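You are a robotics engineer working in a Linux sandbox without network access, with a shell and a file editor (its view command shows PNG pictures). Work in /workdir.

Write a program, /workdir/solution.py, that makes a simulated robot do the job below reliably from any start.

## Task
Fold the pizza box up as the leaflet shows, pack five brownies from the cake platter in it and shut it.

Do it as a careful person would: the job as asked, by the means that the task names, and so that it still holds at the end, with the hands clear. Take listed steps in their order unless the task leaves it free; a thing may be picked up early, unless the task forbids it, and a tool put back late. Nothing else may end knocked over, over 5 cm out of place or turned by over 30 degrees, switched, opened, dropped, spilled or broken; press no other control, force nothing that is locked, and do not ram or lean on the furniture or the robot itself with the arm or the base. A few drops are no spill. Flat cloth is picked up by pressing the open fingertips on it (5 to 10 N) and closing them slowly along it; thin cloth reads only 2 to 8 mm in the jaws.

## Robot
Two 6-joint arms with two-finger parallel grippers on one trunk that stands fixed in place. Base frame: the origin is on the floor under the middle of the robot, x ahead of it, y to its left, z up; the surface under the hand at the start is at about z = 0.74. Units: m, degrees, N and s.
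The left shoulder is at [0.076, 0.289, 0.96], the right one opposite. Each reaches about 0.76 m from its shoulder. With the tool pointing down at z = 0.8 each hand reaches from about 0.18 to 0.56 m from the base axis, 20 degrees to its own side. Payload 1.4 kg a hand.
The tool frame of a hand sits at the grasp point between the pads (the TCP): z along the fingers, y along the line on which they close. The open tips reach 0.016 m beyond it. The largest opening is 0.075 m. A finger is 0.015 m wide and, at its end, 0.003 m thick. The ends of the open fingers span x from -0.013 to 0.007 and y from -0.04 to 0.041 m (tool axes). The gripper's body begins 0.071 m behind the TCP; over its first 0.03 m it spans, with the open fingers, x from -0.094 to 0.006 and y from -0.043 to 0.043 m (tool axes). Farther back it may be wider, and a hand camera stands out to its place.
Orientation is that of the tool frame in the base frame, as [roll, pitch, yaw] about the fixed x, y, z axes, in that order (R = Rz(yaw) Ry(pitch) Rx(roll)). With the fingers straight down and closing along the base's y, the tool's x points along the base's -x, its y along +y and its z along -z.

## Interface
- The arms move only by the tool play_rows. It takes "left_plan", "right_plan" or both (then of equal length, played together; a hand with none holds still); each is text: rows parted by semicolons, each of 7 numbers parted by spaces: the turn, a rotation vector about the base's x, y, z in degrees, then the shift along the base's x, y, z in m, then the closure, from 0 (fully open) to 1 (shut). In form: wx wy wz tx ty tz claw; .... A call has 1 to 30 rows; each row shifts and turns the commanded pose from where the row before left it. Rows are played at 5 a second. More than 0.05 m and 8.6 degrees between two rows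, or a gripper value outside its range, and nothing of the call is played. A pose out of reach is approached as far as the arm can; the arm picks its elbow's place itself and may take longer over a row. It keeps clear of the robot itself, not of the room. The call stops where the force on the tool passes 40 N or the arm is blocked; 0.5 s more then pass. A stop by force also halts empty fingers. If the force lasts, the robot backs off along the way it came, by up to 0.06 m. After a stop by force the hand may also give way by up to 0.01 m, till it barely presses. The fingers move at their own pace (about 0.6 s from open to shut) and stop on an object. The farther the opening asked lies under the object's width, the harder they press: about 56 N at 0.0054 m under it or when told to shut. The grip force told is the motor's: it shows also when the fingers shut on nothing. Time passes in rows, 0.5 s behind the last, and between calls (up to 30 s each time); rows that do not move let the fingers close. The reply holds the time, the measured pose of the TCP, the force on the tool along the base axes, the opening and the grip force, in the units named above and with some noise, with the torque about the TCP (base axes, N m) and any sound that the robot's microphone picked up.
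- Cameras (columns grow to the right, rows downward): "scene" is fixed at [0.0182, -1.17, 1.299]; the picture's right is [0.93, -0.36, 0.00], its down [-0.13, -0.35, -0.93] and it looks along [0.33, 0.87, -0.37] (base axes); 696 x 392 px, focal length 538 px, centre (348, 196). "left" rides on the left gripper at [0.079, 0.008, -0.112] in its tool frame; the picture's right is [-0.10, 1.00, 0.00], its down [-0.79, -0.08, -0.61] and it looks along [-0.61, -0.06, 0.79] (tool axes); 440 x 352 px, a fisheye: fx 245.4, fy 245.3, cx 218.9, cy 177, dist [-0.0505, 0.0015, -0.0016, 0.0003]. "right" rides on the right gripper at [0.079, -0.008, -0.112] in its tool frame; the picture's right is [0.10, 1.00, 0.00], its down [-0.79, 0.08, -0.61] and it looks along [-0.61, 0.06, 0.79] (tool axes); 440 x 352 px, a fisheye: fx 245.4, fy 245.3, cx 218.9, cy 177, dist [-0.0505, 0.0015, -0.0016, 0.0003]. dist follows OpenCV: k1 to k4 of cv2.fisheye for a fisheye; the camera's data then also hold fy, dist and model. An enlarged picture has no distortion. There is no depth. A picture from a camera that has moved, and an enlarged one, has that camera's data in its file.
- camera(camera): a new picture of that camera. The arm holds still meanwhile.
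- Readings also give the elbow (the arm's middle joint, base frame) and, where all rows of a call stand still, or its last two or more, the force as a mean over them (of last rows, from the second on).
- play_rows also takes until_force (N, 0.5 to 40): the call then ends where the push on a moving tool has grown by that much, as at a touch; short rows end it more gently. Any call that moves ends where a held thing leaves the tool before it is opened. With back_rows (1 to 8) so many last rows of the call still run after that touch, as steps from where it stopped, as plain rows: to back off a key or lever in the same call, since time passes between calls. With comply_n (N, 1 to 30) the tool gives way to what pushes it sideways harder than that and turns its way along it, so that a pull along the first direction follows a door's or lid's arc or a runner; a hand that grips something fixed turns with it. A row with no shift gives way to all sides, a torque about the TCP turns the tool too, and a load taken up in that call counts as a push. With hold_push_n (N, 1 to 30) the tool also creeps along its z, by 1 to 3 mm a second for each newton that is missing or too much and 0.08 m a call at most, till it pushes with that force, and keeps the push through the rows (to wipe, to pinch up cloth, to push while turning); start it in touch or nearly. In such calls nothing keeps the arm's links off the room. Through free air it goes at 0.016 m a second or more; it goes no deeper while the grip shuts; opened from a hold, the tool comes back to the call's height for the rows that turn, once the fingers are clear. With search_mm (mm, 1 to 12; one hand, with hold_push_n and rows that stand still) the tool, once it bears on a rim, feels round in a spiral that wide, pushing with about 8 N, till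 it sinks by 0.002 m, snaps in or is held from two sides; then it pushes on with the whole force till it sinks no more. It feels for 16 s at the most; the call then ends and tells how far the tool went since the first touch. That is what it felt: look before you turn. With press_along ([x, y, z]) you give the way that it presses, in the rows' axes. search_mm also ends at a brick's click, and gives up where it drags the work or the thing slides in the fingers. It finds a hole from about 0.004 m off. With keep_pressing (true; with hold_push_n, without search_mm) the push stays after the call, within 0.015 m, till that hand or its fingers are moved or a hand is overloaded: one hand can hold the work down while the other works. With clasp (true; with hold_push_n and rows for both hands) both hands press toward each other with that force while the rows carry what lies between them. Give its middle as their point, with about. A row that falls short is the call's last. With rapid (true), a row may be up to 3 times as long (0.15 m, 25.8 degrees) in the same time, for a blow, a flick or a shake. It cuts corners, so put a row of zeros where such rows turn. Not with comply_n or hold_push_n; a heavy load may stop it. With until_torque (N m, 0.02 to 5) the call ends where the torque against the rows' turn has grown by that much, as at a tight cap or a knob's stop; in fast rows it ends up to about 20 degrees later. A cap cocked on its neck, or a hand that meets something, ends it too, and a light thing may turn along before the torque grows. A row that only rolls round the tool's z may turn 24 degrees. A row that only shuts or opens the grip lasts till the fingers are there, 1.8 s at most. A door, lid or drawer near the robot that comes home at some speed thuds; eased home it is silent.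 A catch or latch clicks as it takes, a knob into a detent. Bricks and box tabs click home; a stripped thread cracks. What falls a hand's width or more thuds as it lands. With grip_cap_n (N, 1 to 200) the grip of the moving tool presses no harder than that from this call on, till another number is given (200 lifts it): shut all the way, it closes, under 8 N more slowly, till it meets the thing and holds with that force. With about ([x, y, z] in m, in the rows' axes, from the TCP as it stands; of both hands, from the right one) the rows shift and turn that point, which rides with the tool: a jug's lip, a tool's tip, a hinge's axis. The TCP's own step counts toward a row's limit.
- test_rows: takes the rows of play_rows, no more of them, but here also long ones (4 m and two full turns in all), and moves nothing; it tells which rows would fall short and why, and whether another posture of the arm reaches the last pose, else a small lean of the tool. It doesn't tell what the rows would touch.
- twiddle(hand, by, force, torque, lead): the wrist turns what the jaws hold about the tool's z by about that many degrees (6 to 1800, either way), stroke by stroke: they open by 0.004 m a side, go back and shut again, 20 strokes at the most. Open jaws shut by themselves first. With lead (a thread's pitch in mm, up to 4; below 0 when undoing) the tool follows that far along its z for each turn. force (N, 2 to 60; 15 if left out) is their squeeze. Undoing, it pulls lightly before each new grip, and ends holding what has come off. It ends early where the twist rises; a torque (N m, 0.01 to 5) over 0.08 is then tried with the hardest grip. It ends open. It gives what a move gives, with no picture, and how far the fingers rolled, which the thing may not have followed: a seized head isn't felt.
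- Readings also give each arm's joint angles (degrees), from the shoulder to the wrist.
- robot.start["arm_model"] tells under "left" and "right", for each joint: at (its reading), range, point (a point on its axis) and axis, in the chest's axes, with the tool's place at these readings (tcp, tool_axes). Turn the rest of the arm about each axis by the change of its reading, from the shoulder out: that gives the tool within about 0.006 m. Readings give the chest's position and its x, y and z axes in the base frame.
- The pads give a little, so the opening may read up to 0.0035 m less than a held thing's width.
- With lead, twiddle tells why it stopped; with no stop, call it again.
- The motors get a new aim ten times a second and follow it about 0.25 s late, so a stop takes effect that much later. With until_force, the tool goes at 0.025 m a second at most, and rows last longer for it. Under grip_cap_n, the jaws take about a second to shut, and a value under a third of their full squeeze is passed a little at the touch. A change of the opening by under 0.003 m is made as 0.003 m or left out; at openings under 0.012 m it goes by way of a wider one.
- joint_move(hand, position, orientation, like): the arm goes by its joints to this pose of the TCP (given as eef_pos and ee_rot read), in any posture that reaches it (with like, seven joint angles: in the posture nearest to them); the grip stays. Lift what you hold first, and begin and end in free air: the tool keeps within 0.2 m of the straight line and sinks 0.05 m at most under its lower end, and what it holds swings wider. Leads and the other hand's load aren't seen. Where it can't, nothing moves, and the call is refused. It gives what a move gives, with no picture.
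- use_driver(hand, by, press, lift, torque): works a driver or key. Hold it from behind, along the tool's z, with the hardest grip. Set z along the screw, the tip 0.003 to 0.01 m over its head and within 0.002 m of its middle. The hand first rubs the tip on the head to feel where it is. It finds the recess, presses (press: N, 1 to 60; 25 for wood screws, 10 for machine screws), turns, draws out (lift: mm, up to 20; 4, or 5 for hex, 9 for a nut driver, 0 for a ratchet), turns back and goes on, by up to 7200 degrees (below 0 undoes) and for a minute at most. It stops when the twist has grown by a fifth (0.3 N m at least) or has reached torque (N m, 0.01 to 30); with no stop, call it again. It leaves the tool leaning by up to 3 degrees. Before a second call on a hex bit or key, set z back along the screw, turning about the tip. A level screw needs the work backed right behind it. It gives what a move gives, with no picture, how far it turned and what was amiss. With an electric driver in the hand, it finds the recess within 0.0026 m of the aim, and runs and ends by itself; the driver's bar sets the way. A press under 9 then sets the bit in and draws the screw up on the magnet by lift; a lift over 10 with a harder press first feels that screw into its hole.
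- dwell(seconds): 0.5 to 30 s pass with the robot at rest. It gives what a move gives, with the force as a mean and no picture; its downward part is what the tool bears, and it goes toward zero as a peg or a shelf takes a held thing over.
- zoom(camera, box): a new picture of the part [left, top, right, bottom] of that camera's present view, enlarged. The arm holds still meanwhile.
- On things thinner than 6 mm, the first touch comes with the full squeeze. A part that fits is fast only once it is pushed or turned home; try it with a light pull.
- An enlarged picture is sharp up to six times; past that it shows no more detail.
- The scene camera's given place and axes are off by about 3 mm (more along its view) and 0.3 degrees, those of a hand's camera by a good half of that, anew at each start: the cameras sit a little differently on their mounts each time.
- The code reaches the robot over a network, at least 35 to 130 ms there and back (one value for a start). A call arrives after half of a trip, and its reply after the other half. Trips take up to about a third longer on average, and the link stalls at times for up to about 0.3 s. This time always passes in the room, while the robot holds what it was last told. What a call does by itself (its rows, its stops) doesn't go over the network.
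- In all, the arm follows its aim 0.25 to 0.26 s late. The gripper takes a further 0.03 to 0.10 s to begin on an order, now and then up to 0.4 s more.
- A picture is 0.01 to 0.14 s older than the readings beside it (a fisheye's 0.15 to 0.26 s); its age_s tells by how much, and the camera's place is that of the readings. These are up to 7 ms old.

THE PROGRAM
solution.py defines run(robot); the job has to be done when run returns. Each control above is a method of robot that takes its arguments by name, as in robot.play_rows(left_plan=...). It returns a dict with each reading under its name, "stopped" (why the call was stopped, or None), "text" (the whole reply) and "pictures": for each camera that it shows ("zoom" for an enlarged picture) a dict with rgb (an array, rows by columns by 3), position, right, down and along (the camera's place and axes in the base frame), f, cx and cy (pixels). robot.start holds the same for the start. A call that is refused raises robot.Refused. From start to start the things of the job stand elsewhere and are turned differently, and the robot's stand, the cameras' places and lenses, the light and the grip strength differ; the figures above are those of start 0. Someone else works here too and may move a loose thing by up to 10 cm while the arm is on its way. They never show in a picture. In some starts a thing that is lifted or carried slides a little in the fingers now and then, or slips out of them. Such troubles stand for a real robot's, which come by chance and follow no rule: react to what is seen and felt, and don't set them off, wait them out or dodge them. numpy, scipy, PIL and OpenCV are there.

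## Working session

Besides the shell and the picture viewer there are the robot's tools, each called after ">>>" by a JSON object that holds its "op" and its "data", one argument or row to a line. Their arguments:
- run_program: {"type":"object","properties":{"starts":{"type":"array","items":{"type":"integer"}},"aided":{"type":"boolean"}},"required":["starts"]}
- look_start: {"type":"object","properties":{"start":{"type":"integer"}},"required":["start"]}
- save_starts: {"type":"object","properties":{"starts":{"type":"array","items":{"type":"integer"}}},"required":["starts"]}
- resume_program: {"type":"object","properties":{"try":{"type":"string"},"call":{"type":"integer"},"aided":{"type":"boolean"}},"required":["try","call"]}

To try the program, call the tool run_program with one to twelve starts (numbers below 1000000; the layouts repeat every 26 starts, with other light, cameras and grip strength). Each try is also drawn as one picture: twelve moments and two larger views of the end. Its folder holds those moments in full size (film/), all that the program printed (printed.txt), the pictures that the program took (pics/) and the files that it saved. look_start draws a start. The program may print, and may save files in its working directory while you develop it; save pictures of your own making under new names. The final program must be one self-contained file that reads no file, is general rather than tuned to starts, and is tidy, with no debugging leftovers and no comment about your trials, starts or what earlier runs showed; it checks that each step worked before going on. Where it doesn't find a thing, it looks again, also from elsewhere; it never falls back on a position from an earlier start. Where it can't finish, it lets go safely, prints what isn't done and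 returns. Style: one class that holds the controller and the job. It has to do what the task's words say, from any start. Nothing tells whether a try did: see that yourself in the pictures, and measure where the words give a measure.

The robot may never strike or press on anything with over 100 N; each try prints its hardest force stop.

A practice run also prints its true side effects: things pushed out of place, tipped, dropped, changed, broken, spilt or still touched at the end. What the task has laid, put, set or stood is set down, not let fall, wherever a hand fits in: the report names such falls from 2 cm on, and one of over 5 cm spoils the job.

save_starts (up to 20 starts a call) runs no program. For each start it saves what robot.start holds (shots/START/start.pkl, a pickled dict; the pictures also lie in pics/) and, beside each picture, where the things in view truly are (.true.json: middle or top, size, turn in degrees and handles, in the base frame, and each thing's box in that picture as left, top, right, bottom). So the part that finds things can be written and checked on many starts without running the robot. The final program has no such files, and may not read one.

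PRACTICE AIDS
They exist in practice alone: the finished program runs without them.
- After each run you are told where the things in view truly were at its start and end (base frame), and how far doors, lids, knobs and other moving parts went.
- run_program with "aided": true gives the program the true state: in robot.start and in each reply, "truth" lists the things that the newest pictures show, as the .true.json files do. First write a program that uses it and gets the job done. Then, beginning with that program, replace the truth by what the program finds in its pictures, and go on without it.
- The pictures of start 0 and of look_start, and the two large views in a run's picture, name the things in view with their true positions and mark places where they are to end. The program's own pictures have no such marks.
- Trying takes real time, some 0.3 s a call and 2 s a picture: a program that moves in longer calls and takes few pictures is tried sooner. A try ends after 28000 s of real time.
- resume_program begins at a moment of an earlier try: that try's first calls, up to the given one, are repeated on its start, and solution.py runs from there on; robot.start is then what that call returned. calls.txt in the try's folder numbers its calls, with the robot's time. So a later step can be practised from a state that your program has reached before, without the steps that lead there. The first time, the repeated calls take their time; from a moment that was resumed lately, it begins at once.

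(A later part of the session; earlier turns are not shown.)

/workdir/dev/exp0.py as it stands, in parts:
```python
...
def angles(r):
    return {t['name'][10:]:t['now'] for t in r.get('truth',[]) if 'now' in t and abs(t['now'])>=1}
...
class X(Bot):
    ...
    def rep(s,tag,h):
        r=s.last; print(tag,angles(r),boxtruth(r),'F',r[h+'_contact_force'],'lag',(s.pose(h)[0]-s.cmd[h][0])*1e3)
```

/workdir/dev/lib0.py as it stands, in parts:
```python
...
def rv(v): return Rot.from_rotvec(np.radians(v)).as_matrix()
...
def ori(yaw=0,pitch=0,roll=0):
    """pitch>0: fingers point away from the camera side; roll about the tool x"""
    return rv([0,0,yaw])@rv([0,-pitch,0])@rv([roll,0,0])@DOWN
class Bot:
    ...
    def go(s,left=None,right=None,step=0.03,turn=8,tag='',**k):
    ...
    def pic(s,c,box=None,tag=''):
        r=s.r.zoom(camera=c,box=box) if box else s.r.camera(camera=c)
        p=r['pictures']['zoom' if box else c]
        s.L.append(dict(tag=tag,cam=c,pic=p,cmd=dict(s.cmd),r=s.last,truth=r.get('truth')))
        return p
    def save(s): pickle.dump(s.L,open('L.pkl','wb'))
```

>>> {"op": "resume_program", "data": {
  "try": "011_start5",
  "call": 23,
  "aided": true
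}}

```text
start 5: the program ran to its end; ended at 72 s after 27 calls; force stops 0; side effects: none; picture: runs/012_start5/film.png
truly, at the start (base frame, m): pizza box middle [0.426, -0.003, 0.741], turned -179.0 degrees; brownie middle [0.616, 0.11, 0.757], turned -87.0 degrees; pizza box inside top [0.426, -0.005, 0.743], turned -179.0 degrees; brownie middle [0.616, -0.122, 0.757], turned -88.0 degrees; brownie middle [0.615, -0.2, 0.757], turned -87.0 degrees; brownie middle [0.614, 0.033, 0.757], turned -92.0 degrees; brownie middle [0.615, -0.045, 0.757], turned -91.0 degrees; pizza box right back ear middle [0.307, -0.133, 0.741], turned to 0.0 degrees (shut 90.0, open 0.0); pizza box right front ear middle [0.3, 0.121, 0.741], turned to -0.0 degrees (shut 90.0, open 0.0); pizza box right lid wing middle [0.32, -0.259, 0.741], turned to 0.0 degrees (shut 90.0, open 0.0); pizza box right side middle [0.303, -0.006, 0.741], turned to 0.0 degrees (shut 90.0, open 0.0); pizza box back wall middle [0.429, -0.13, 0.741], turned to -0.0 degrees (shut 90.0, open 0.0); pizza box lid middle [0.432, -0.252, 0.741], turned to 0.0 degrees (shut 90.0, open 0.0); pizza box front wall middle [0.422, 0.124, 0.741], turned to -0.0 degrees (shut 90.0, open 0.0); pizza box wall top middle [0.422, 0.153, 0.741], turned to -0.0 degrees (shut 90.0, open 0.0); pizza box inner wall middle [0.421, 0.181, 0.741], turned to 0.0 degrees (shut 90.0, open 0.0)
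truly, at the end (base frame, m): pizza box middle [0.436, -0.007, 0.742], turned -180.0 degrees; brownie middle [0.616, 0.11, 0.757], turned -87.0 degrees; pizza box inside top [0.436, -0.008, 0.743], turned -180.0 degrees; brownie middle [0.616, -0.122, 0.757], turned -88.0 degrees; brownie middle [0.615, -0.2, 0.757], turned -87.0 degrees; brownie middle [0.614, 0.033, 0.757], turned -92.0 degrees; brownie middle [0.615, -0.045, 0.757], turned -91.0 degrees; pizza box right side middle [0.314, -0.007, 0.744], turned to 4.8 degrees (shut 90.0, open 0.0); pizza box right back ear middle [0.314, -0.134, 0.744], turned to 0.4 degrees (shut 90.0, open 0.0); pizza box right front ear middle [0.314, 0.121, 0.744], turned to 0.0 degrees (shut 90.0, open 0.0); pizza box back wall middle [0.436, -0.134, 0.742], turned to -0.0 degrees (shut 90.0, open 0.0); pizza box front wall middle [0.436, 0.121, 0.742], turned to 0.0 degrees (shut 90.0, open 0.0); pizza box wall top middle [0.436, 0.149, 0.742], turned to 0.0 degrees (shut 90.0, open 0.0); pizza box right lid wing middle [0.324, -0.26, 0.742], turned to 0.0 degrees (shut 90.0, open 0.0); pizza box left side middle [0.558, -0.006, 0.742], turned to 0.0 degrees (shut 90.0, open 0.0); pizza box inner wall middle [0.435, 0.178, 0.742], turned to 0.0 degrees (shut 90.0, open 0.0)
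truly, parts that move: pizza box right back ear turns from 90 (shut) to 0 (open) degrees: 0 at the start, 0 to 0.4 on the way, 0.4 at the end; pizza box right front ear turns from 90 (shut) to 0 (open) degrees: -0 at the start, -0 to -0 on the way, 0 at the end; pizza box right lid wing turns from 90 (shut) to 0 (open) degrees: 0 at the start, 0 to 0 on the way, 0 at the end; pizza box right side turns from 90 (shut) to 0 (open) degrees: 0 at the start, 0 to 19.1 on the way, 4.8 at the end; pizza box back wall turns from 90 (shut) to 0 (open) degrees: -0 at the start, -0 to -0 on the way, -0 at the end; pizza box lid turns from 90 (shut) to 0 (open) degrees: 0 at the start, 0 to 0 on the way, -0 at the end; pizza box front wall turns from 90 (shut) to 0 (open) degrees: -0 at the start, -0 to -0 on the way, 0 at the end; pizza box wall top turns from 90 (shut) to 0 (open) degrees: -0 at the start, -0 to -0 on the way, 0 at the end
down {'right side': 5.8} ([0.416, -0.001, 0.742], -178.0, 0) F [-2.3, -2.1, 18.8] lag [ 1.   4.  34.9]
   grip 0.0751 0.0
stroke {'right side': 7.2} ([0.417, -0.001, 0.741], -178.0, 0) F [-1.2, -1.1, 9.9] lag [-6.3  1.7 32. ]
   grip 0.0545 0.1
level {'right side': 7.2} ([0.417, -0.001, 0.741], -178.0, 0) F [0.2, 1.4, 19.8] lag [-4.9  4.  33.9]
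   grip 0.0745 0.0
stroke {'right side': 7.2} ([0.416, -0.001, 0.741], -178.0, 0) F [-3.2, 0.2, 10.4] lag [-9.   2.  32.3]
   grip 0.0554 0.1
level {'right side': 7.2} ([0.417, -0.001, 0.741], -178.0, 0) F [-2.5, 1.3, 18.3] lag [-7.4  4.4 33.6]
   grip 0.0748 0.0
stroke {'right side': 7.2} ([0.416, 0.0, 0.741], -178.0, 0) F [-1.5, 0.0, 10.3] lag [-8.1  2.1 31.8]
   grip 0.0521 0.1
level {'right side': 7.2} ([0.416, 0.0, 0.742], -178.0, 0) F [-0.9, 0.5, 20.0] lag [-8.3  4.3 34. ]
   grip 0.0751 0.1
clamp {'right side': 7.4} ([0.433, -0.001, 0.741], -179.0, 0) F [-1.7, -1.9, 3.0] lag [-8.4  2.5 12.6]
   grip 0.0421 0.2
over {'right side': 6.7} ([0.43, -0.002, 0.741], -179.0, 0) F [0.3, -0.9, 0.6] lag [-2.4  4.  11.1]
   grip 0.0175 0.1
free {'right side': 5.4} ([0.438, -0.005, 0.742], -180.0, 0) F [0.6, 0.7, -0.4] lag [-5.5  0.8 -2.3]
   grip 0.0394 0.2
over {'right side': 5.2} ([0.436, -0.005, 0.741], -180.0, 0) F [0.1, -1.8, 1.6] lag [-0.9  3.6 12.3]
   grip 0.0213 0.1
free {'right side': 4.3} ([0.438, -0.007, 0.741], -180.0, 0) F [-0.3, 0.5, 0.6] lag [-7.7  1.  -2.2]
   grip 0.0402 0.1
clamp {'right side': 4.8} ([0.438, -0.007, 0.742], -180.0, 0) F [0.6, 1.5, -0.6] lag [-1.7 -0.8 -0.5]
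   grip 0.01 0.1
lift {'right side': 4.8} ([0.438, -0.007, 0.742], -180.0, 0) F [-0.1, -0.5, -1.6] lag [-4.3 -3.3 -3.7]
   grip 0.0 27.1
lift {'right side': 4.8} ([0.438, -0.007, 0.742], -180.0, 0) F [1.0, -0.2, -0.8] lag [-3.5 -3.3 -5.3]
   grip 0.0 27.3
down {'right side': 4.8} ([0.438, -0.007, 0.742], -180.0, 0) F [-0.4, -0.2, 0.2] lag [0.3 3.6 8.6]
   grip 0.0 26.9
free {'right side': 4.8} ([0.436, -0.007, 0.742], -180.0, 0) F [-0.5, 0.0, 0.2] lag [-3.4 -2.3 -5.9]
   grip 0.04 0.0
dwell {'right side': 4.8} ([0.436, -0.007, 0.742], -180.0, 0) F [-0.3, -0.8, -1.1] lag [-3.2 -1.7 -5.1]
   grip 0.04 0.0
```

```bash
cd /workdir; cat > /tmp/e.py <<'EOF'
def run(robot):
    b=X(robot); h='right'
    def st(t): b.rep(t,h); print('   grip',b.last['right_grip_width'],b.last['right_gripper_force'],b.last['time_s'])
    b.off[h]=(np.array([0.006,-0.009,0.0]),rv([-2.4,0.5,-0.5]))
    def P(rho,w,z=-0.035,x=-0.082,g=None): return b.W(h,[x,-0.03,z],rv([0,rho,0])@ori(90),(0,-w/2,0.016),g)
    W=lambda: b.last['right_grip_width']
    b.go(right=[P(-3,0.075,0.03,g=0)]); b.go(right=[P(-3,0.075)],step=0.02); st('down')
    for k in range(4):
        b.go(right=[(None,None,0.5)],grip_cap_n=12); st('pinch'); w=W()
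        if w<0.042: break
        b.go(right=[P(22,w)],turn=6); st('stroke'); b.pic(h)
        b.go(right=[(None,None,0),P(12,0.075),P(-3,0.075)],grip_cap_n=200); st('level')
        if angles(b.last).get('right side',0)>40: break
    if angles(b.last).get('right side',0)<30: return b.save()
    b.go(right=[P(0,0.06,-0.02,g=0.2),P(0,0.045,-0.02,g=0.4),P(0,0.03,-0.015,-0.086,0.6),P(3,0.015,-0.01,-0.09,0.8),P(5,0.003,-0.005,-0.094,0.9)],step=0.005); 
    b.go(right=[(None,None,1)],grip_cap_n=15); st('clamp'); b.pic(h)
    for rho in (10,18):
        b.go(right=[(None,None,1),P(rho,0.003,-0.005,-0.094,1)]); st('over')
        b.go(right=[(None,None,0.5),P(rho,0.035,0.008,-0.078)]); st('free')
    b.pic(h)
    b.go(right=[P(0,0.003,0.01,-0.095),(None,None,1)]); st('clamp')
    b.go(right=[P(0,0.003,0.05,-0.095,1)]); st('lift'); b.pic('scene',[230,170,450,300])
    b.go(right=[P(0,0.003,0.10,-0.095,1)]); st('lift'); b.pic('scene',[230,170,450,300])
    b.go(right=[P(0,0.003,0.0,-0.095,1)]); st('down')
    b.go(right=[(None,None,0.5),P(0,0.035,0.12,-0.078)]); st('free'); b.pic(h)
    b.last=robot.dwell(seconds=5); st('dwell')
    b.save()
EOF
cat dev/lib0.py dev/vis0.py dev/exp0.py /tmp/e.py > solution.py
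```

```text
(no output)
```

>>> {"op": "resume_program", "data": {
  "try": "011_start5",
  "call": 23,
  "aided": true
}}

```text
start 5: the program ran to its end; ended at 78 s after 18 calls; force stops 0; side effects: bake box is still touched; bake box right side is still touched; picture: runs/013_start5/film.png
truly, at the start (base frame, m): pizza box middle [0.426, -0.003, 0.741], turned -179.0 degrees; brownie middle [0.616, 0.11, 0.757], turned -87.0 degrees; pizza box inside top [0.426, -0.005, 0.743], turned -179.0 degrees; brownie middle [0.616, -0.122, 0.757], turned -88.0 degrees; brownie middle [0.615, -0.2, 0.757], turned -87.0 degrees; brownie middle [0.614, 0.033, 0.757], turned -92.0 degrees; brownie middle [0.615, -0.045, 0.757], turned -91.0 degrees; pizza box right back ear middle [0.307, -0.133, 0.741], turned to 0.0 degrees (shut 90.0, open 0.0); pizza box right front ear middle [0.3, 0.121, 0.741], turned to -0.0 degrees (shut 90.0, open 0.0); pizza box right lid wing middle [0.32, -0.259, 0.741], turned to 0.0 degrees (shut 90.0, open 0.0); pizza box right side middle [0.303, -0.006, 0.741], turned to 0.0 degrees (shut 90.0, open 0.0); pizza box back wall middle [0.429, -0.13, 0.741], turned to -0.0 degrees (shut 90.0, open 0.0); pizza box lid middle [0.432, -0.252, 0.741], turned to 0.0 degrees (shut 90.0, open 0.0); pizza box front wall middle [0.422, 0.124, 0.741], turned to -0.0 degrees (shut 90.0, open 0.0); pizza box wall top middle [0.422, 0.153, 0.741], turned to -0.0 degrees (shut 90.0, open 0.0); pizza box inner wall middle [0.421, 0.181, 0.741], turned to 0.0 degrees (shut 90.0, open 0.0)
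truly, at the end (base frame, m): pizza box middle [0.409, 0.0, 0.741], turned -178.0 degrees; brownie middle [0.616, 0.11, 0.757], turned -87.0 degrees; pizza box inside top [0.41, -0.001, 0.743], turned -178.0 degrees; brownie middle [0.616, -0.122, 0.757], turned -88.0 degrees; brownie middle [0.615, -0.2, 0.757], turned -87.0 degrees; brownie middle [0.614, 0.033, 0.757], turned -92.0 degrees; brownie middle [0.615, -0.045, 0.757], turned -91.0 degrees; pizza box right side middle [0.288, -0.004, 0.747], turned to 12.6 degrees (shut 90.0, open 0.0); pizza box right back ear middle [0.293, -0.131, 0.747], turned to 0.4 degrees (shut 90.0, open 0.0); pizza box back wall middle [0.414, -0.127, 0.742], turned to 0.0 degrees (shut 90.0, open 0.0); pizza box right front ear middle [0.284, 0.124, 0.747], turned to 0.0 degrees (shut 90.0, open 0.0); pizza box front wall middle [0.405, 0.127, 0.742], turned to 0.0 degrees (shut 90.0, open 0.0); pizza box right lid wing middle [0.306, -0.256, 0.742], turned to 0.0 degrees (shut 90.0, open 0.0); pizza box wall top middle [0.404, 0.156, 0.742], turned to -0.0 degrees (shut 90.0, open 0.0); pizza box lid middle [0.418, -0.249, 0.742], turned to -0.0 degrees (shut 90.0, open 0.0); pizza box inner wall middle [0.403, 0.185, 0.742], turned to -0.0 degrees (shut 90.0, open 0.0)
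truly, parts that move: pizza box right back ear turns from 90 (shut) to 0 (open) degrees: 0 at the start, 0 to 0.4 on the way, 0.4 at the end; pizza box right front ear turns from 90 (shut) to 0 (open) degrees: -0 at the start, -0 to -0 on the way, 0 at the end; pizza box right lid wing turns from 90 (shut) to 0 (open) degrees: 0 at the start, 0 to 0 on the way, 0 at the end; pizza box right side turns from 90 (shut) to 0 (open) degrees: 0 at the start, 0 to 36.7 on the way, 12.6 at the end; pizza box back wall turns from 90 (shut) to 0 (open) degrees: -0 at the start, -0 to -0 on the way, 0 at the end; pizza box lid turns from 90 (shut) to 0 (open) degrees: 0 at the start, 0 to 0 on the way, -0 at the end; pizza box front wall turns from 90 (shut) to 0 (open) degrees: -0 at the start, -0 to 0.1 on the way, 0 at the end; pizza box wall top turns from 90 (shut) to 0 (open) degrees: -0 at the start, -0 to -0 on the way, -0 at the end
down {'right side': 5.8} ([0.416, -0.001, 0.742], -178.0, 0) F [-2.4, -2.1, 22.1] lag [ 1.   4.7 39.5]
   grip 0.0751 0.0 41.3
pinch {'right side': 5.7} ([0.411, -0.001, 0.741], -178.0, 0) F [-4.7, 0.6, 21.7] lag [-4.6  3.4 38.3]
   grip 0.0524 10.0 46.8
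stroke {'right side': 6.2} ([0.413, 0.0, 0.741], -178.0, 0) F [0.1, 0.6, 10.4] lag [-11.4   0.4  34.3]
   grip 0.0392 0.0 49.0
level {'right side': 6.2} ([0.413, 0.0, 0.741], -178.0, 0) F [-9.0, -1.2, 21.8] lag [-16.5  -4.1  38.7]
   grip 0.074 0.1 50.8
pinch {'right side': 5.6} ([0.41, -0.001, 0.742], -178.0, 0) F [-5.7, -0.8, 23.7] lag [-8.2 -3.5 38. ]
   grip 0.047 12.0 56.4
stroke {'right side': 33.2} ([0.41, -0.001, 0.741], -178.0, 0) F [-4.5, -1.4, 12.1] lag [-19.   -6.3  37.6]
   grip 0.0467 11.3 57.9
level {'right side': 7.9} ([0.41, -0.001, 0.741], -178.0, 0) F [-8.8, 0.5, 26.3] lag [-17.9  -6.6  39. ]
   grip 0.0737 0.1 59.8
pinch {'right side': 7.8} ([0.409, 0.0, 0.742], -178.0, 0) F [-6.1, -1.0, 22.0] lag [-7.9 -5.4 37.9]
   grip 0.0473 11.0 65.3
stroke {'right side': 35.5} ([0.41, 0.0, 0.741], -178.0, 0) F [-4.3, -1.1, 10.8] lag [-19.2  -8.1  37.4]
   grip 0.0467 8.3 66.9
level {'right side': 9.0} ([0.41, 0.0, 0.741], -178.0, 0) F [-7.4, 0.5, 23.9] lag [-18.4  -7.9  39.2]
   grip 0.0737 0.0 68.9
pinch {'right side': 8.9} ([0.409, 0.0, 0.741], -178.0, 0) F [-5.5, -0.3, 22.2] lag [-8.1 -6.8 38. ]
   grip 0.0473 10.1 74.5
stroke {'right side': 36.7} ([0.409, 0.0, 0.741], -178.0, 0) F [-3.0, -1.8, 13.3] lag [-19.   -9.6  37.3]
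   grip 0.047 8.2 76.1
level {'right side': 12.6} ([0.409, 0.0, 0.741], -178.0, 0) F [-9.1, 0.6, 24.6] lag [-18.4  -7.6  39.1]
   grip 0.074 0.0 77.9
```

```bash
cd /workdir
cat > solution.py <<'EOF'
import time
def run(robot):
    t=time.time(); T=[]
    robot.play_rows(left_plan=';'.join(['0 0 0 0 0 0.001 0']*25)); T.append(time.time()-t)
    robot.play_rows(left_plan='0 0 0 0 0 0.001 0'); T.append(time.time()-t)
    robot.camera(camera='left'); T.append(time.time()-t)
    robot.camera(camera='left'); T.append(time.time()-t)
    robot.camera(camera='scene'); T.append(time.time()-t)
    robot.zoom(camera='left',box=[100,100,200,200]); T.append(time.time()-t)
    robot.test_rows(left_plan='0 0 0 0 0 0.1 0'); T.append(time.time()-t)
    print('%.1f'%(t%1000),[round(x,1) for x in T])
EOF
```

```text
(no output)
```

>>> {"op": "run_program", "data": {
  "starts": [6,8,25]
}}

```text
start 6: the program ran to its end; ended at 7 s after 7 calls; force stops 0; side effects: none; picture: runs/014_start6/film.png
truly, at the start (base frame, m): pizza box middle [0.28, -0.1, 0.741], turned -169.0 degrees; brownie middle [0.515, -0.095, 0.757], turned -91.0 degrees; pizza box inside top [0.28, -0.102, 0.743], turned -169.0 degrees; brownie middle [0.514, -0.017, 0.757], turned -92.0 degrees; brownie middle [0.516, 0.06, 0.757], turned -87.0 degrees; brownie middle [0.515, -0.25, 0.757], turned -87.0 degrees; brownie middle [0.516, -0.172, 0.757], turned -88.0 degrees; pizza box back wall middle [0.305, -0.225, 0.741], turned to -0.0 degrees (shut 90.0, open 0.0); pizza box lid middle [0.329, -0.344, 0.741], turned to 0.0 degrees (shut 90.0, open 0.0); pizza box right back ear middle [0.185, -0.248, 0.741], turned to 0.0 degrees (shut 90.0, open 0.0); pizza box right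 lid wing middle [0.219, -0.37, 0.741], turned to 0.0 degrees (shut 90.0, open 0.0); pizza box left back ear middle [0.424, -0.2, 0.741], turned to 0.0 degrees (shut 90.0, open 0.0); pizza box left lid wing middle [0.439, -0.326, 0.741], turned to 0.0 degrees (shut 90.0, open 0.0); pizza box right side middle [0.16, -0.124, 0.741], turned to 0.0 degrees (shut 90.0, open 0.0); pizza box left side middle [0.4, -0.076, 0.741], turned to 0.0 degrees (shut 90.0, open 0.0); pizza box lid flap middle [0.351, -0.46, 0.741], turned to 0.0 degrees (shut 90.0, open 0.0)
truly, at the end (base frame, m): pizza box middle [0.28, -0.1, 0.741], turned -169.0 degrees; brownie middle [0.515, -0.095, 0.757], turned -91.0 degrees; pizza box inside top [0.28, -0.102, 0.743], turned -169.0 degrees; brownie middle [0.514, -0.017, 0.757], turned -92.0 degrees; brownie middle [0.516, 0.06, 0.757], turned -87.0 degrees; brownie middle [0.515, -0.25, 0.757], turned -87.0 degrees; brownie middle [0.516, -0.172, 0.757], turned -88.0 degrees; pizza box back wall middle [0.305, -0.225, 0.741], turned to -0.0 degrees (shut 90.0, open 0.0); pizza box lid middle [0.329, -0.344, 0.741], turned to 0.0 degrees (shut 90.0, open 0.0); pizza box right back ear middle [0.185, -0.248, 0.741], turned to 0.0 degrees (shut 90.0, open 0.0); pizza box right lid wing middle [0.219, -0.37, 0.741], turned to 0.0 degrees (shut 90.0, open 0.0); pizza box left back ear middle [0.424, -0.2, 0.741], turned to 0.0 degrees (shut 90.0, open 0.0); pizza box left lid wing middle [0.439, -0.326, 0.741], turned to 0.0 degrees (shut 90.0, open 0.0); pizza box right side middle [0.16, -0.124, 0.741], turned to 0.0 degrees (shut 90.0, open 0.0); pizza box left side middle [0.4, -0.076, 0.741], turned to 0.0 degrees (shut 90.0, open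 0.0); pizza box lid flap middle [0.351, -0.46, 0.741], turned to 0.0 degrees (shut 90.0, open 0.0)
truly, parts that move: pizza box back wall turns from 90 (shut) to 0 (open) degrees: -0 at the start, -0 to -0 on the way, -0 at the end; pizza box lid turns from 90 (shut) to 0 (open) degrees: 0 at the start, 0 to 0 on the way, 0 at the end; pizza box right back ear turns from 90 (shut) to 0 (open) degrees: 0 at the start, 0 to 0 on the way, 0 at the end; pizza box right lid wing turns from 90 (shut) to 0 (open) degrees: 0 at the start, 0 to 0 on the way, 0 at the end; pizza box left back ear turns from 90 (shut) to 0 (open) degrees: 0 at the start, 0 to 0 on the way, 0 at the end; pizza box left lid wing turns from 90 (shut) to 0 (open) degrees: 0 at the start, 0 to 0 on the way, 0 at the end; pizza box right side turns from 90 (shut) to 0 (open) degrees: 0 at the start, 0 to 0 on the way, 0 at the end; pizza box left side turns from 90 (shut) to 0 (open) degrees: 0 at the start, 0 to 0 on the way, 0 at the end
61.3 [13.1, 15.7, 17.3, 18.7, 19.7, 20.7, 21.1]

start 8: the program ran to its end; ended at 7 s after 7 calls; force stops 0; side effects: none; picture: runs/014_start8/film.png
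truly, at the start (base frame, m): pizza box middle [0.287, -0.085, 0.741], turned 171.0 degrees; brownie middle [0.514, -0.017, 0.757], turned -92.0 degrees; pizza box inside top [0.286, -0.087, 0.743], turned 171.0 degrees; brownie middle [0.515, -0.095, 0.757], turned -91.0 degrees; brownie middle [0.516, 0.06, 0.757], turned -87.0 degrees; brownie middle [0.516, -0.172, 0.757], turned -88.0 degrees; brownie middle [0.515, -0.25, 0.757], turned -87.0 degrees; pizza box wall top middle [0.311, 0.069, 0.741], turned to -0.0 degrees (shut 90.0, open 0.0); pizza box front wall middle [0.306, 0.04, 0.741], turned to -0.0 degrees (shut 90.0, open 0.0); pizza box inner wall middle [0.315, 0.097, 0.741], turned to 0.0 degrees (shut 90.0, open 0.0); pizza box right front ear middle [0.186, 0.06, 0.741], turned to -0.0 degrees (shut 90.0, open 0.0); pizza box left front ear middle [0.427, 0.022, 0.741], turned to -0.0 degrees (shut 90.0, open 0.0); pizza box right side middle [0.166, -0.066, 0.741], turned to 0.0 degrees (shut 90.0, open 0.0); pizza box back wall middle [0.267, -0.211, 0.741], turned to -0.0 degrees (shut 90.0, open 0.0); pizza box left side middle [0.407, -0.104, 0.741], turned to 0.0 degrees (shut 90.0, open 0.0); pizza box left back ear middle [0.387, -0.23, 0.741], turned to 0.0 degrees (shut 90.0, open 0.0)
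truly, at the end (base frame, m): pizza box middle [0.287, -0.085, 0.741], turned 171.0 degrees; brownie middle [0.514, -0.017, 0.757], turned -92.0 degrees; pizza box inside top [0.286, -0.087, 0.743], turned 171.0 degrees; brownie middle [0.515, -0.095, 0.757], turned -91.0 degrees; brownie middle [0.516, 0.06, 0.757], turned -87.0 degrees; brownie middle [0.516, -0.172, 0.757], turned -88.0 degrees; brownie middle [0.515, -0.25, 0.757], turned -87.0 degrees; pizza box wall top middle [0.311, 0.069, 0.741], turned to -0.0 degrees (shut 90.0, open 0.0); pizza box front wall middle [0.306, 0.04, 0.741], turned to -0.0 degrees (shut 90.0, open 0.0); pizza box inner wall middle [0.315, 0.097, 0.741], turned to 0.0 degrees (shut 90.0, open 0.0); pizza box right front ear middle [0.186, 0.06, 0.741], turned to -0.0 degrees (shut 90.0, open 0.0); pizza box back wall middle [0.267, -0.211, 0.741], turned to -0.0 degrees (shut 90.0, open 0.0); pizza box left front ear middle [0.427, 0.022, 0.741], turned to -0.0 degrees (shut 90.0, open 0.0); pizza box right side middle [0.166, -0.066, 0.741], turned to 0.0 degrees (shut 90.0, open 0.0); pizza box left back ear middle [0.387, -0.23, 0.741], turned to 0.0 degrees (shut 90.0, open 0.0); pizza box right back ear middle [0.146, -0.191, 0.741], turned to 0.0 degrees (shut 90.0, open 0.0)
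truly, parts that move: pizza box wall top turns from 90 (shut) to 0 (open) degrees: -0 at the start, -0 to -0 on the way, -0 at the end; pizza box front wall turns from 90 (shut) to 0 (open) degrees: -0 at the start, -0 to -0 on the way, -0 at the end; pizza box inner wall turns from 90 (shut) to 0 (open) degrees: 0 at the start, 0 to 0 on the way, 0 at the end; pizza box right front ear turns from 90 (shut) to 0 (open) degrees: -0 at the start, -0 to -0 on the way, -0 at the end; pizza box left front ear turns from 90 (shut) to 0 (open) degrees: -0 at the start, -0 to -0 on the way, -0 at the end; pizza box right side turns from 90 (shut) to 0 (open) degrees: 0 at the start, 0 to 0 on the way, 0 at the end; pizza box back wall turns from 90 (shut) to 0 (open) degrees: -0 at the start, -0 to -0 on the way, -0 at the end; pizza box left side turns from 90 (shut) to 0 (open) degrees: 0 at the start, 0 to 0 on the way, 0 at the end
56.5 [14.1, 16.5, 18.0, 19.4, 20.3, 21.4, 21.7]

start 25: the program ran to its end; ended at 7 s after 7 calls; force stops 0; side effects: none; picture: runs/014_start25/film.png
truly, at the start (base frame, m): pizza box middle [0.44, -0.189, 0.741], turned -170.0 degrees; brownie middle [0.666, -0.222, 0.757], turned -88.0 degrees; pizza box inside top [0.44, -0.19, 0.743], turned -170.0 degrees; brownie middle [0.665, -0.3, 0.757], turned -87.0 degrees; brownie middle [0.665, -0.145, 0.757], turned -91.0 degrees; brownie middle [0.666, 0.01, 0.757], turned -87.0 degrees; brownie middle [0.664, -0.067, 0.757], turned -92.0 degrees; pizza box right side middle [0.32, -0.211, 0.741], turned to 0.0 degrees (shut 90.0, open 0.0); pizza box right back ear middle [0.343, -0.335, 0.741], turned to 0.0 degrees (shut 90.0, open 0.0); pizza box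 right front ear middle [0.297, -0.085, 0.741], turned to -0.0 degrees (shut 90.0, open 0.0); pizza box back wall middle [0.463, -0.314, 0.741], turned to -0.0 degrees (shut 90.0, open 0.0); pizza box front wall middle [0.417, -0.063, 0.741], turned to -0.0 degrees (shut 90.0, open 0.0); pizza box right lid wing middle [0.375, -0.457, 0.741], turned to 0.0 degrees (shut 90.0, open 0.0); pizza box wall top middle [0.412, -0.035, 0.741], turned to -0.0 degrees (shut 90.0, open 0.0); pizza box lid middle [0.485, -0.434, 0.741], turned to 0.0 degrees (shut 90.0, open 0.0); pizza box inner wall middle [0.407, -0.007, 0.741], turned to 0.0 degrees (shut 90.0, open 0.0)
truly, at the end (base frame, m): pizza box middle [0.44, -0.189, 0.741], turned -170.0 degrees; brownie middle [0.666, -0.222, 0.757], turned -88.0 degrees; pizza box inside top [0.44, -0.19, 0.743], turned -170.0 degrees; brownie middle [0.665, -0.3, 0.757], turned -87.0 degrees; brownie middle [0.665, -0.145, 0.757], turned -91.0 degrees; brownie middle [0.666, 0.01, 0.757], turned -87.0 degrees; brownie middle [0.664, -0.067, 0.757], turned -92.0 degrees; pizza box right side middle [0.32, -0.211, 0.741], turned to 0.0 degrees (shut 90.0, open 0.0); pizza box right back ear middle [0.343, -0.335, 0.741], turned to 0.0 degrees (shut 90.0, open 0.0); pizza box right front ear middle [0.297, -0.085, 0.741], turned to -0.0 degrees (shut 90.0, open 0.0); pizza box back wall middle [0.463, -0.314, 0.741], turned to -0.0 degrees (shut 90.0, open 0.0); pizza box front wall middle [0.417, -0.063, 0.741], turned to -0.0 degrees (shut 90.0, open 0.0); pizza box right lid wing middle [0.375, -0.457, 0.741], turned to 0.0 degrees (shut 90.0, open 0.0); pizza box wall top middle [0.412, -0.035, 0.741], turned to -0.0 degrees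 (shut 90.0, open 0.0); pizza box lid middle [0.485, -0.434, 0.741], turned to 0.0 degrees (shut 90.0, open 0.0); pizza box inner wall middle [0.407, -0.007, 0.741], turned to 0.0 degrees (shut 90.0, open 0.0)
truly, parts that move: pizza box right side turns from 90 (shut) to 0 (open) degrees: 0 at the start, 0 to 0 on the way, 0 at the end; pizza box right back ear turns from 90 (shut) to 0 (open) degrees: 0 at the start, 0 to 0 on the way, 0 at the end; pizza box right front ear turns from 90 (shut) to 0 (open) degrees: -0 at the start, -0 to -0 on the way, -0 at the end; pizza box back wall turns from 90 (shut) to 0 (open) degrees: -0 at the start, -0 to -0 on the way, -0 at the end; pizza box front wall turns from 90 (shut) to 0 (open) degrees: -0 at the start, -0 to -0 on the way, -0 at the end; pizza box right lid wing turns from 90 (shut) to 0 (open) degrees: 0 at the start, 0 to 0 on the way, 0 at the end; pizza box wall top turns from 90 (shut) to 0 (open) degrees: -0 at the start, -0 to -0 on the way, -0 at the end; pizza box lid turns from 90 (shut) to 0 (open) degrees: 0 at the start, 0 to 0 on the way, 0 at the end
61.1 [13.0, 15.8, 17.9, 19.3, 20.4, 21.5, 22.0]
```

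```bash
cd /workdir
python3 - <<'EOF'
import pickle,glob,numpy as np
for r in ('009','010','011','013'):
    L=pickle.load(open(glob.glob(f'runs/{r}*/L.pkl')[0],'rb'))
    for e in L:
        if 'pic' not in e:
            r_=e['r']; F=r_['right_contact_force']; M=r_['right_ft_torque']
            if F[2]>5: print(r,F,M,'share_in %.2f'%(0.5+(-(M[1]+0.016*F[0]))/F[2]/r_['right_grip_width']) if r_['right_grip_width']>0.03 else '',r_['right_grip_width'],r_['right_gripper_force'],r_['right_ee_rot'])
EOF
```

```text
009 [0.3, -1.1, 19.6] [-0.12, 0.76, -0.11] share_in -0.02 0.0751 0.1 [-178.8, 1.2, -86.9]
009 [-2.6, -2.1, 19.2] [0.04, 0.27, 0.0] share_in 0.28 0.0535 3.8 [-179.0, 0.3, -86.3]
009 [-2.6, -2.1, 15.1] [0.06, -0.25, 0.01] share_in 0.99 0.0394 0.1 [172.2, -0.3, -86.2]
009 [0.3, -1.9, 10.9] [0.01, -0.13, -0.03]  0.0197 0.1 [163.0, 0.4, -86.1]
009 [0.6, -1.8, 8.1] [-0.01, 0.03, -0.04]  0.0 28.4 [152.8, 1.2, -86.0]
009 [-7.3, -9.5, 16.6] [0.28, -0.41, 0.01]  0.0 29.1 [153.6, 4.4, -87.9]
009 [-11.6, -10.3, 22.2] [0.29, -1.04, -0.23] share_in 1.25 0.0732 0.0 [153.1, 6.9, -92.0]
010 [-1.1, -2.0, 25.4] [0.11, 1.0, -0.03] share_in -0.02 0.0751 0.1 [-175.5, 0.2, -86.1]
010 [-3.8, -0.2, 24.6] [0.09, 0.33, 0.0] share_in 0.29 0.0524 6.0 [-176.2, -1.0, -85.6]
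010 [-6.7, 0.0, 20.1] [0.13, -0.55, 0.1] share_in 1.13 0.0518 4.6 [178.5, -2.1, -85.3]
010 [-4.5, -0.3, 18.9] [0.15, -0.53, 0.1] share_in 1.15 0.0491 15.0 [172.7, -1.7, -85.8]
010 [-0.7, 0.8, 16.7] [0.09, -0.11, 0.04]  0.0262 0.1 [166.8, -1.0, -86.1]
010 [0.9, -0.8, 11.9] [0.04, -0.04, -0.04]  0.003 0.1 [159.9, -0.6, -85.8]
010 [-3.1, 0.3, 11.9] [0.06, -0.15, 0.02] share_in 0.73 0.074 0.1 [153.0, -1.4, -87.6]
011 [-5.1, -1.7, 22.3] [0.06, -0.74, -0.07] share_in 0.99 0.0745 0.1 [-179.9, -1.1, -87.5]
011 [-0.9, -2.1, 21.0] [0.09, -0.01, -0.04]  0.0181 4.8 [-179.0, -1.4, -86.4]
011 [-5.1, 0.2, 21.8] [0.01, -0.72, 0.09] share_in 0.99 0.0745 0.1 [179.3, 0.2, -88.3]
011 [-2.3, 0.6, 22.3] [0.04, -0.01, 0.11] share_in 0.54 0.0478 4.5 [-179.2, 1.3, -88.7]
011 [-8.5, -1.4, 28.6] [0.02, -0.7, 0.04] share_in 0.89 0.0745 0.0 [-177.1, 0.9, -88.5]
011 [-6.5, -1.3, 28.8] [0.02, -0.25, 0.01] share_in 0.69 0.0651 10.0 [-176.9, 0.8, -88.5]
011 [-4.3, 0.4, 21.9] [0.14, -0.85, 0.2] share_in 1.16 0.064 10.0 [168.6, 0.1, -88.1]
011 [2.8, 0.5, 14.1] [-0.03, -0.21, 0.03] share_in 0.80 0.0389 0.1 [154.5, 1.4, -89.0]
013 [-2.4, -2.1, 22.1] [-0.2, 0.87, -0.01] share_in -0.00 0.0751 0.0 [-175.4, 3.1, -87.3]
013 [-4.7, 0.6, 21.7] [-0.1, 0.08, -0.06] share_in 0.50 0.0524 10.0 [-176.0, 2.0, -87.6]
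013 [0.1, 0.6, 10.4] [-0.03, -0.09, -0.02] share_in 0.72 0.0392 0.0 [157.5, 1.3, -88.7]
013 [-9.0, -1.2, 21.8] [0.13, -0.68, 0.07] share_in 1.01 0.074 0.1 [-178.3, -1.1, -88.3]
013 [-5.7, -0.8, 23.7] [0.09, -0.1, 0.05] share_in 0.67 0.047 12.0 [-176.1, -0.7, -87.8]
013 [-4.5, -1.4, 12.1] [0.23, -0.42, 0.2] share_in 1.37 0.0467 11.3 [156.3, -0.6, -87.0]
013 [-8.8, 0.5, 26.3] [0.11, -0.76, 0.13] share_in 0.96 0.0737 0.1 [-178.5, -1.0, -88.2]
013 [-6.1, -1.0, 22.0] [0.09, -0.17, 0.03] share_in 0.76 0.0473 11.0 [-176.1, -0.8, -87.9]
013 [-4.3, -1.1, 10.8] [0.14, -0.39, 0.19] share_in 1.41 0.0467 8.3 [156.1, -0.9, -87.5]
013 [-7.4, 0.5, 23.9] [0.14, -0.73, 0.07] share_in 0.98 0.0737 0.0 [-178.8, -1.5, -88.1]
013 [-5.5, -0.3, 22.2] [0.05, -0.04, 0.03] share_in 0.62 0.0473 10.1 [-176.0, -1.1, -87.9]
013 [-3.0, -1.8, 13.3] [0.2, -0.39, 0.19] share_in 1.20 0.047 8.2 [156.1, -0.9, -87.4]
013 [-9.1, 0.6, 24.6] [0.11, -0.77, 0.08] share_in 1.00 0.074 0.0 [-178.7, -1.4, -88.1]
```

```bash
cd /workdir && ls && ls dev runs && cat dev/lib0.py
```

```text
dev
pics
runs
shots
solution.py
start0
dev:
exp0.py
kin0.py
leaflet.png
lib0.py
mont.py
show.py
stitch.py
top.png
vis0.py

runs:
003_start0
004_start13
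005_start0
006_start13
007_start5
008_start5
009_start5
010_start5
011_start5
012_start5
013_start5
014_start25
014_start6
014_start8
import numpy as np, pickle, time, cv2
from scipy.spatial.transform import Rotation as Rot
def rv(v): return Rot.from_rotvec(np.radians(v)).as_matrix()
def rpy(a): return Rot.from_euler('xyz',a,degrees=True).as_matrix()
def log(R): return np.degrees(Rot.from_matrix(R).as_rotvec())
DOWN=np.diag([-1.,1,-1])
def ori(yaw=0,pitch=0,roll=0):
    """pitch>0: fingers point away from the camera side; roll about the tool x"""
    return rv([0,0,yaw])@rv([0,-pitch,0])@rv([roll,0,0])@DOWN
class Bot:
    def __init__(s,robot):
        s.r=robot; s.last=robot.start; s.L=[]
        s.cmd={h:s.pose(h) for h in('left','right')}
        s.grip={h:round(1-s.last[h+'_grip_width']/0.075,2) for h in('left','right')}
        s.grip={h:min(1,max(0,g)) for h,g in s.grip.items()}
    def pose(s,h): return np.array(s.last[h+'_eef_pos']),rpy(s.last[h+'_ee_rot'])
    def rows(s,h,way,step=0.03,turn=8):
        p,R=s.cmd[h]; g=s.grip[h]; out=[]
        for w in way:
            p1=p if w[0] is None else np.array(w[0],float); R1=R if w[1] is None else w[1]
            g=w[2] if len(w)>2 and w[2] is not None else g
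            d=log(R1@R.T); n=int(max(1,np.ceil(np.linalg.norm(p1-p)/step),np.ceil(np.linalg.norm(d)/turn)))
            out+=[np.r_[d/n,(p1-p)/n,g]]*n; p,R=p1,R1
        s.cmd[h]=(p,R); s.grip[h]=g
        return out
    def go(s,left=None,right=None,step=0.03,turn=8,tag='',**k):
        P={h:s.rows(h,w,step,turn) for h,w in(('left',left),('right',right)) if w}
        n=max(map(len,P.values()))
        for h in P: P[h]+=[np.r_[np.zeros(6),s.grip[h]]]*(n-len(P[h]))
        for i in range(0,n,30):
            s.last=s.r.play_rows(**{h+'_plan':';'.join(' '.join('%.5f'%v for v in r) for r in P[h][i:i+30]) for h in P},**k)
            if s.last['stopped']: print('STOP',tag,s.last['stopped'][:200]); break
        s.L.append(dict(tag=tag,cmd=dict(s.cmd),r=s.last))
        return s.last
    def pic(s,c,box=None,tag=''):
        r=s.r.zoom(camera=c,box=box) if box else s.r.camera(camera=c)
        p=r['pictures']['zoom' if box else c]
        s.L.append(dict(tag=tag,cam=c,pic=p,cmd=dict(s.cmd),r=s.last,truth=r.get('truth')))
        return p
    def save(s): pickle.dump(s.L,open('L.pkl','wb'))
```

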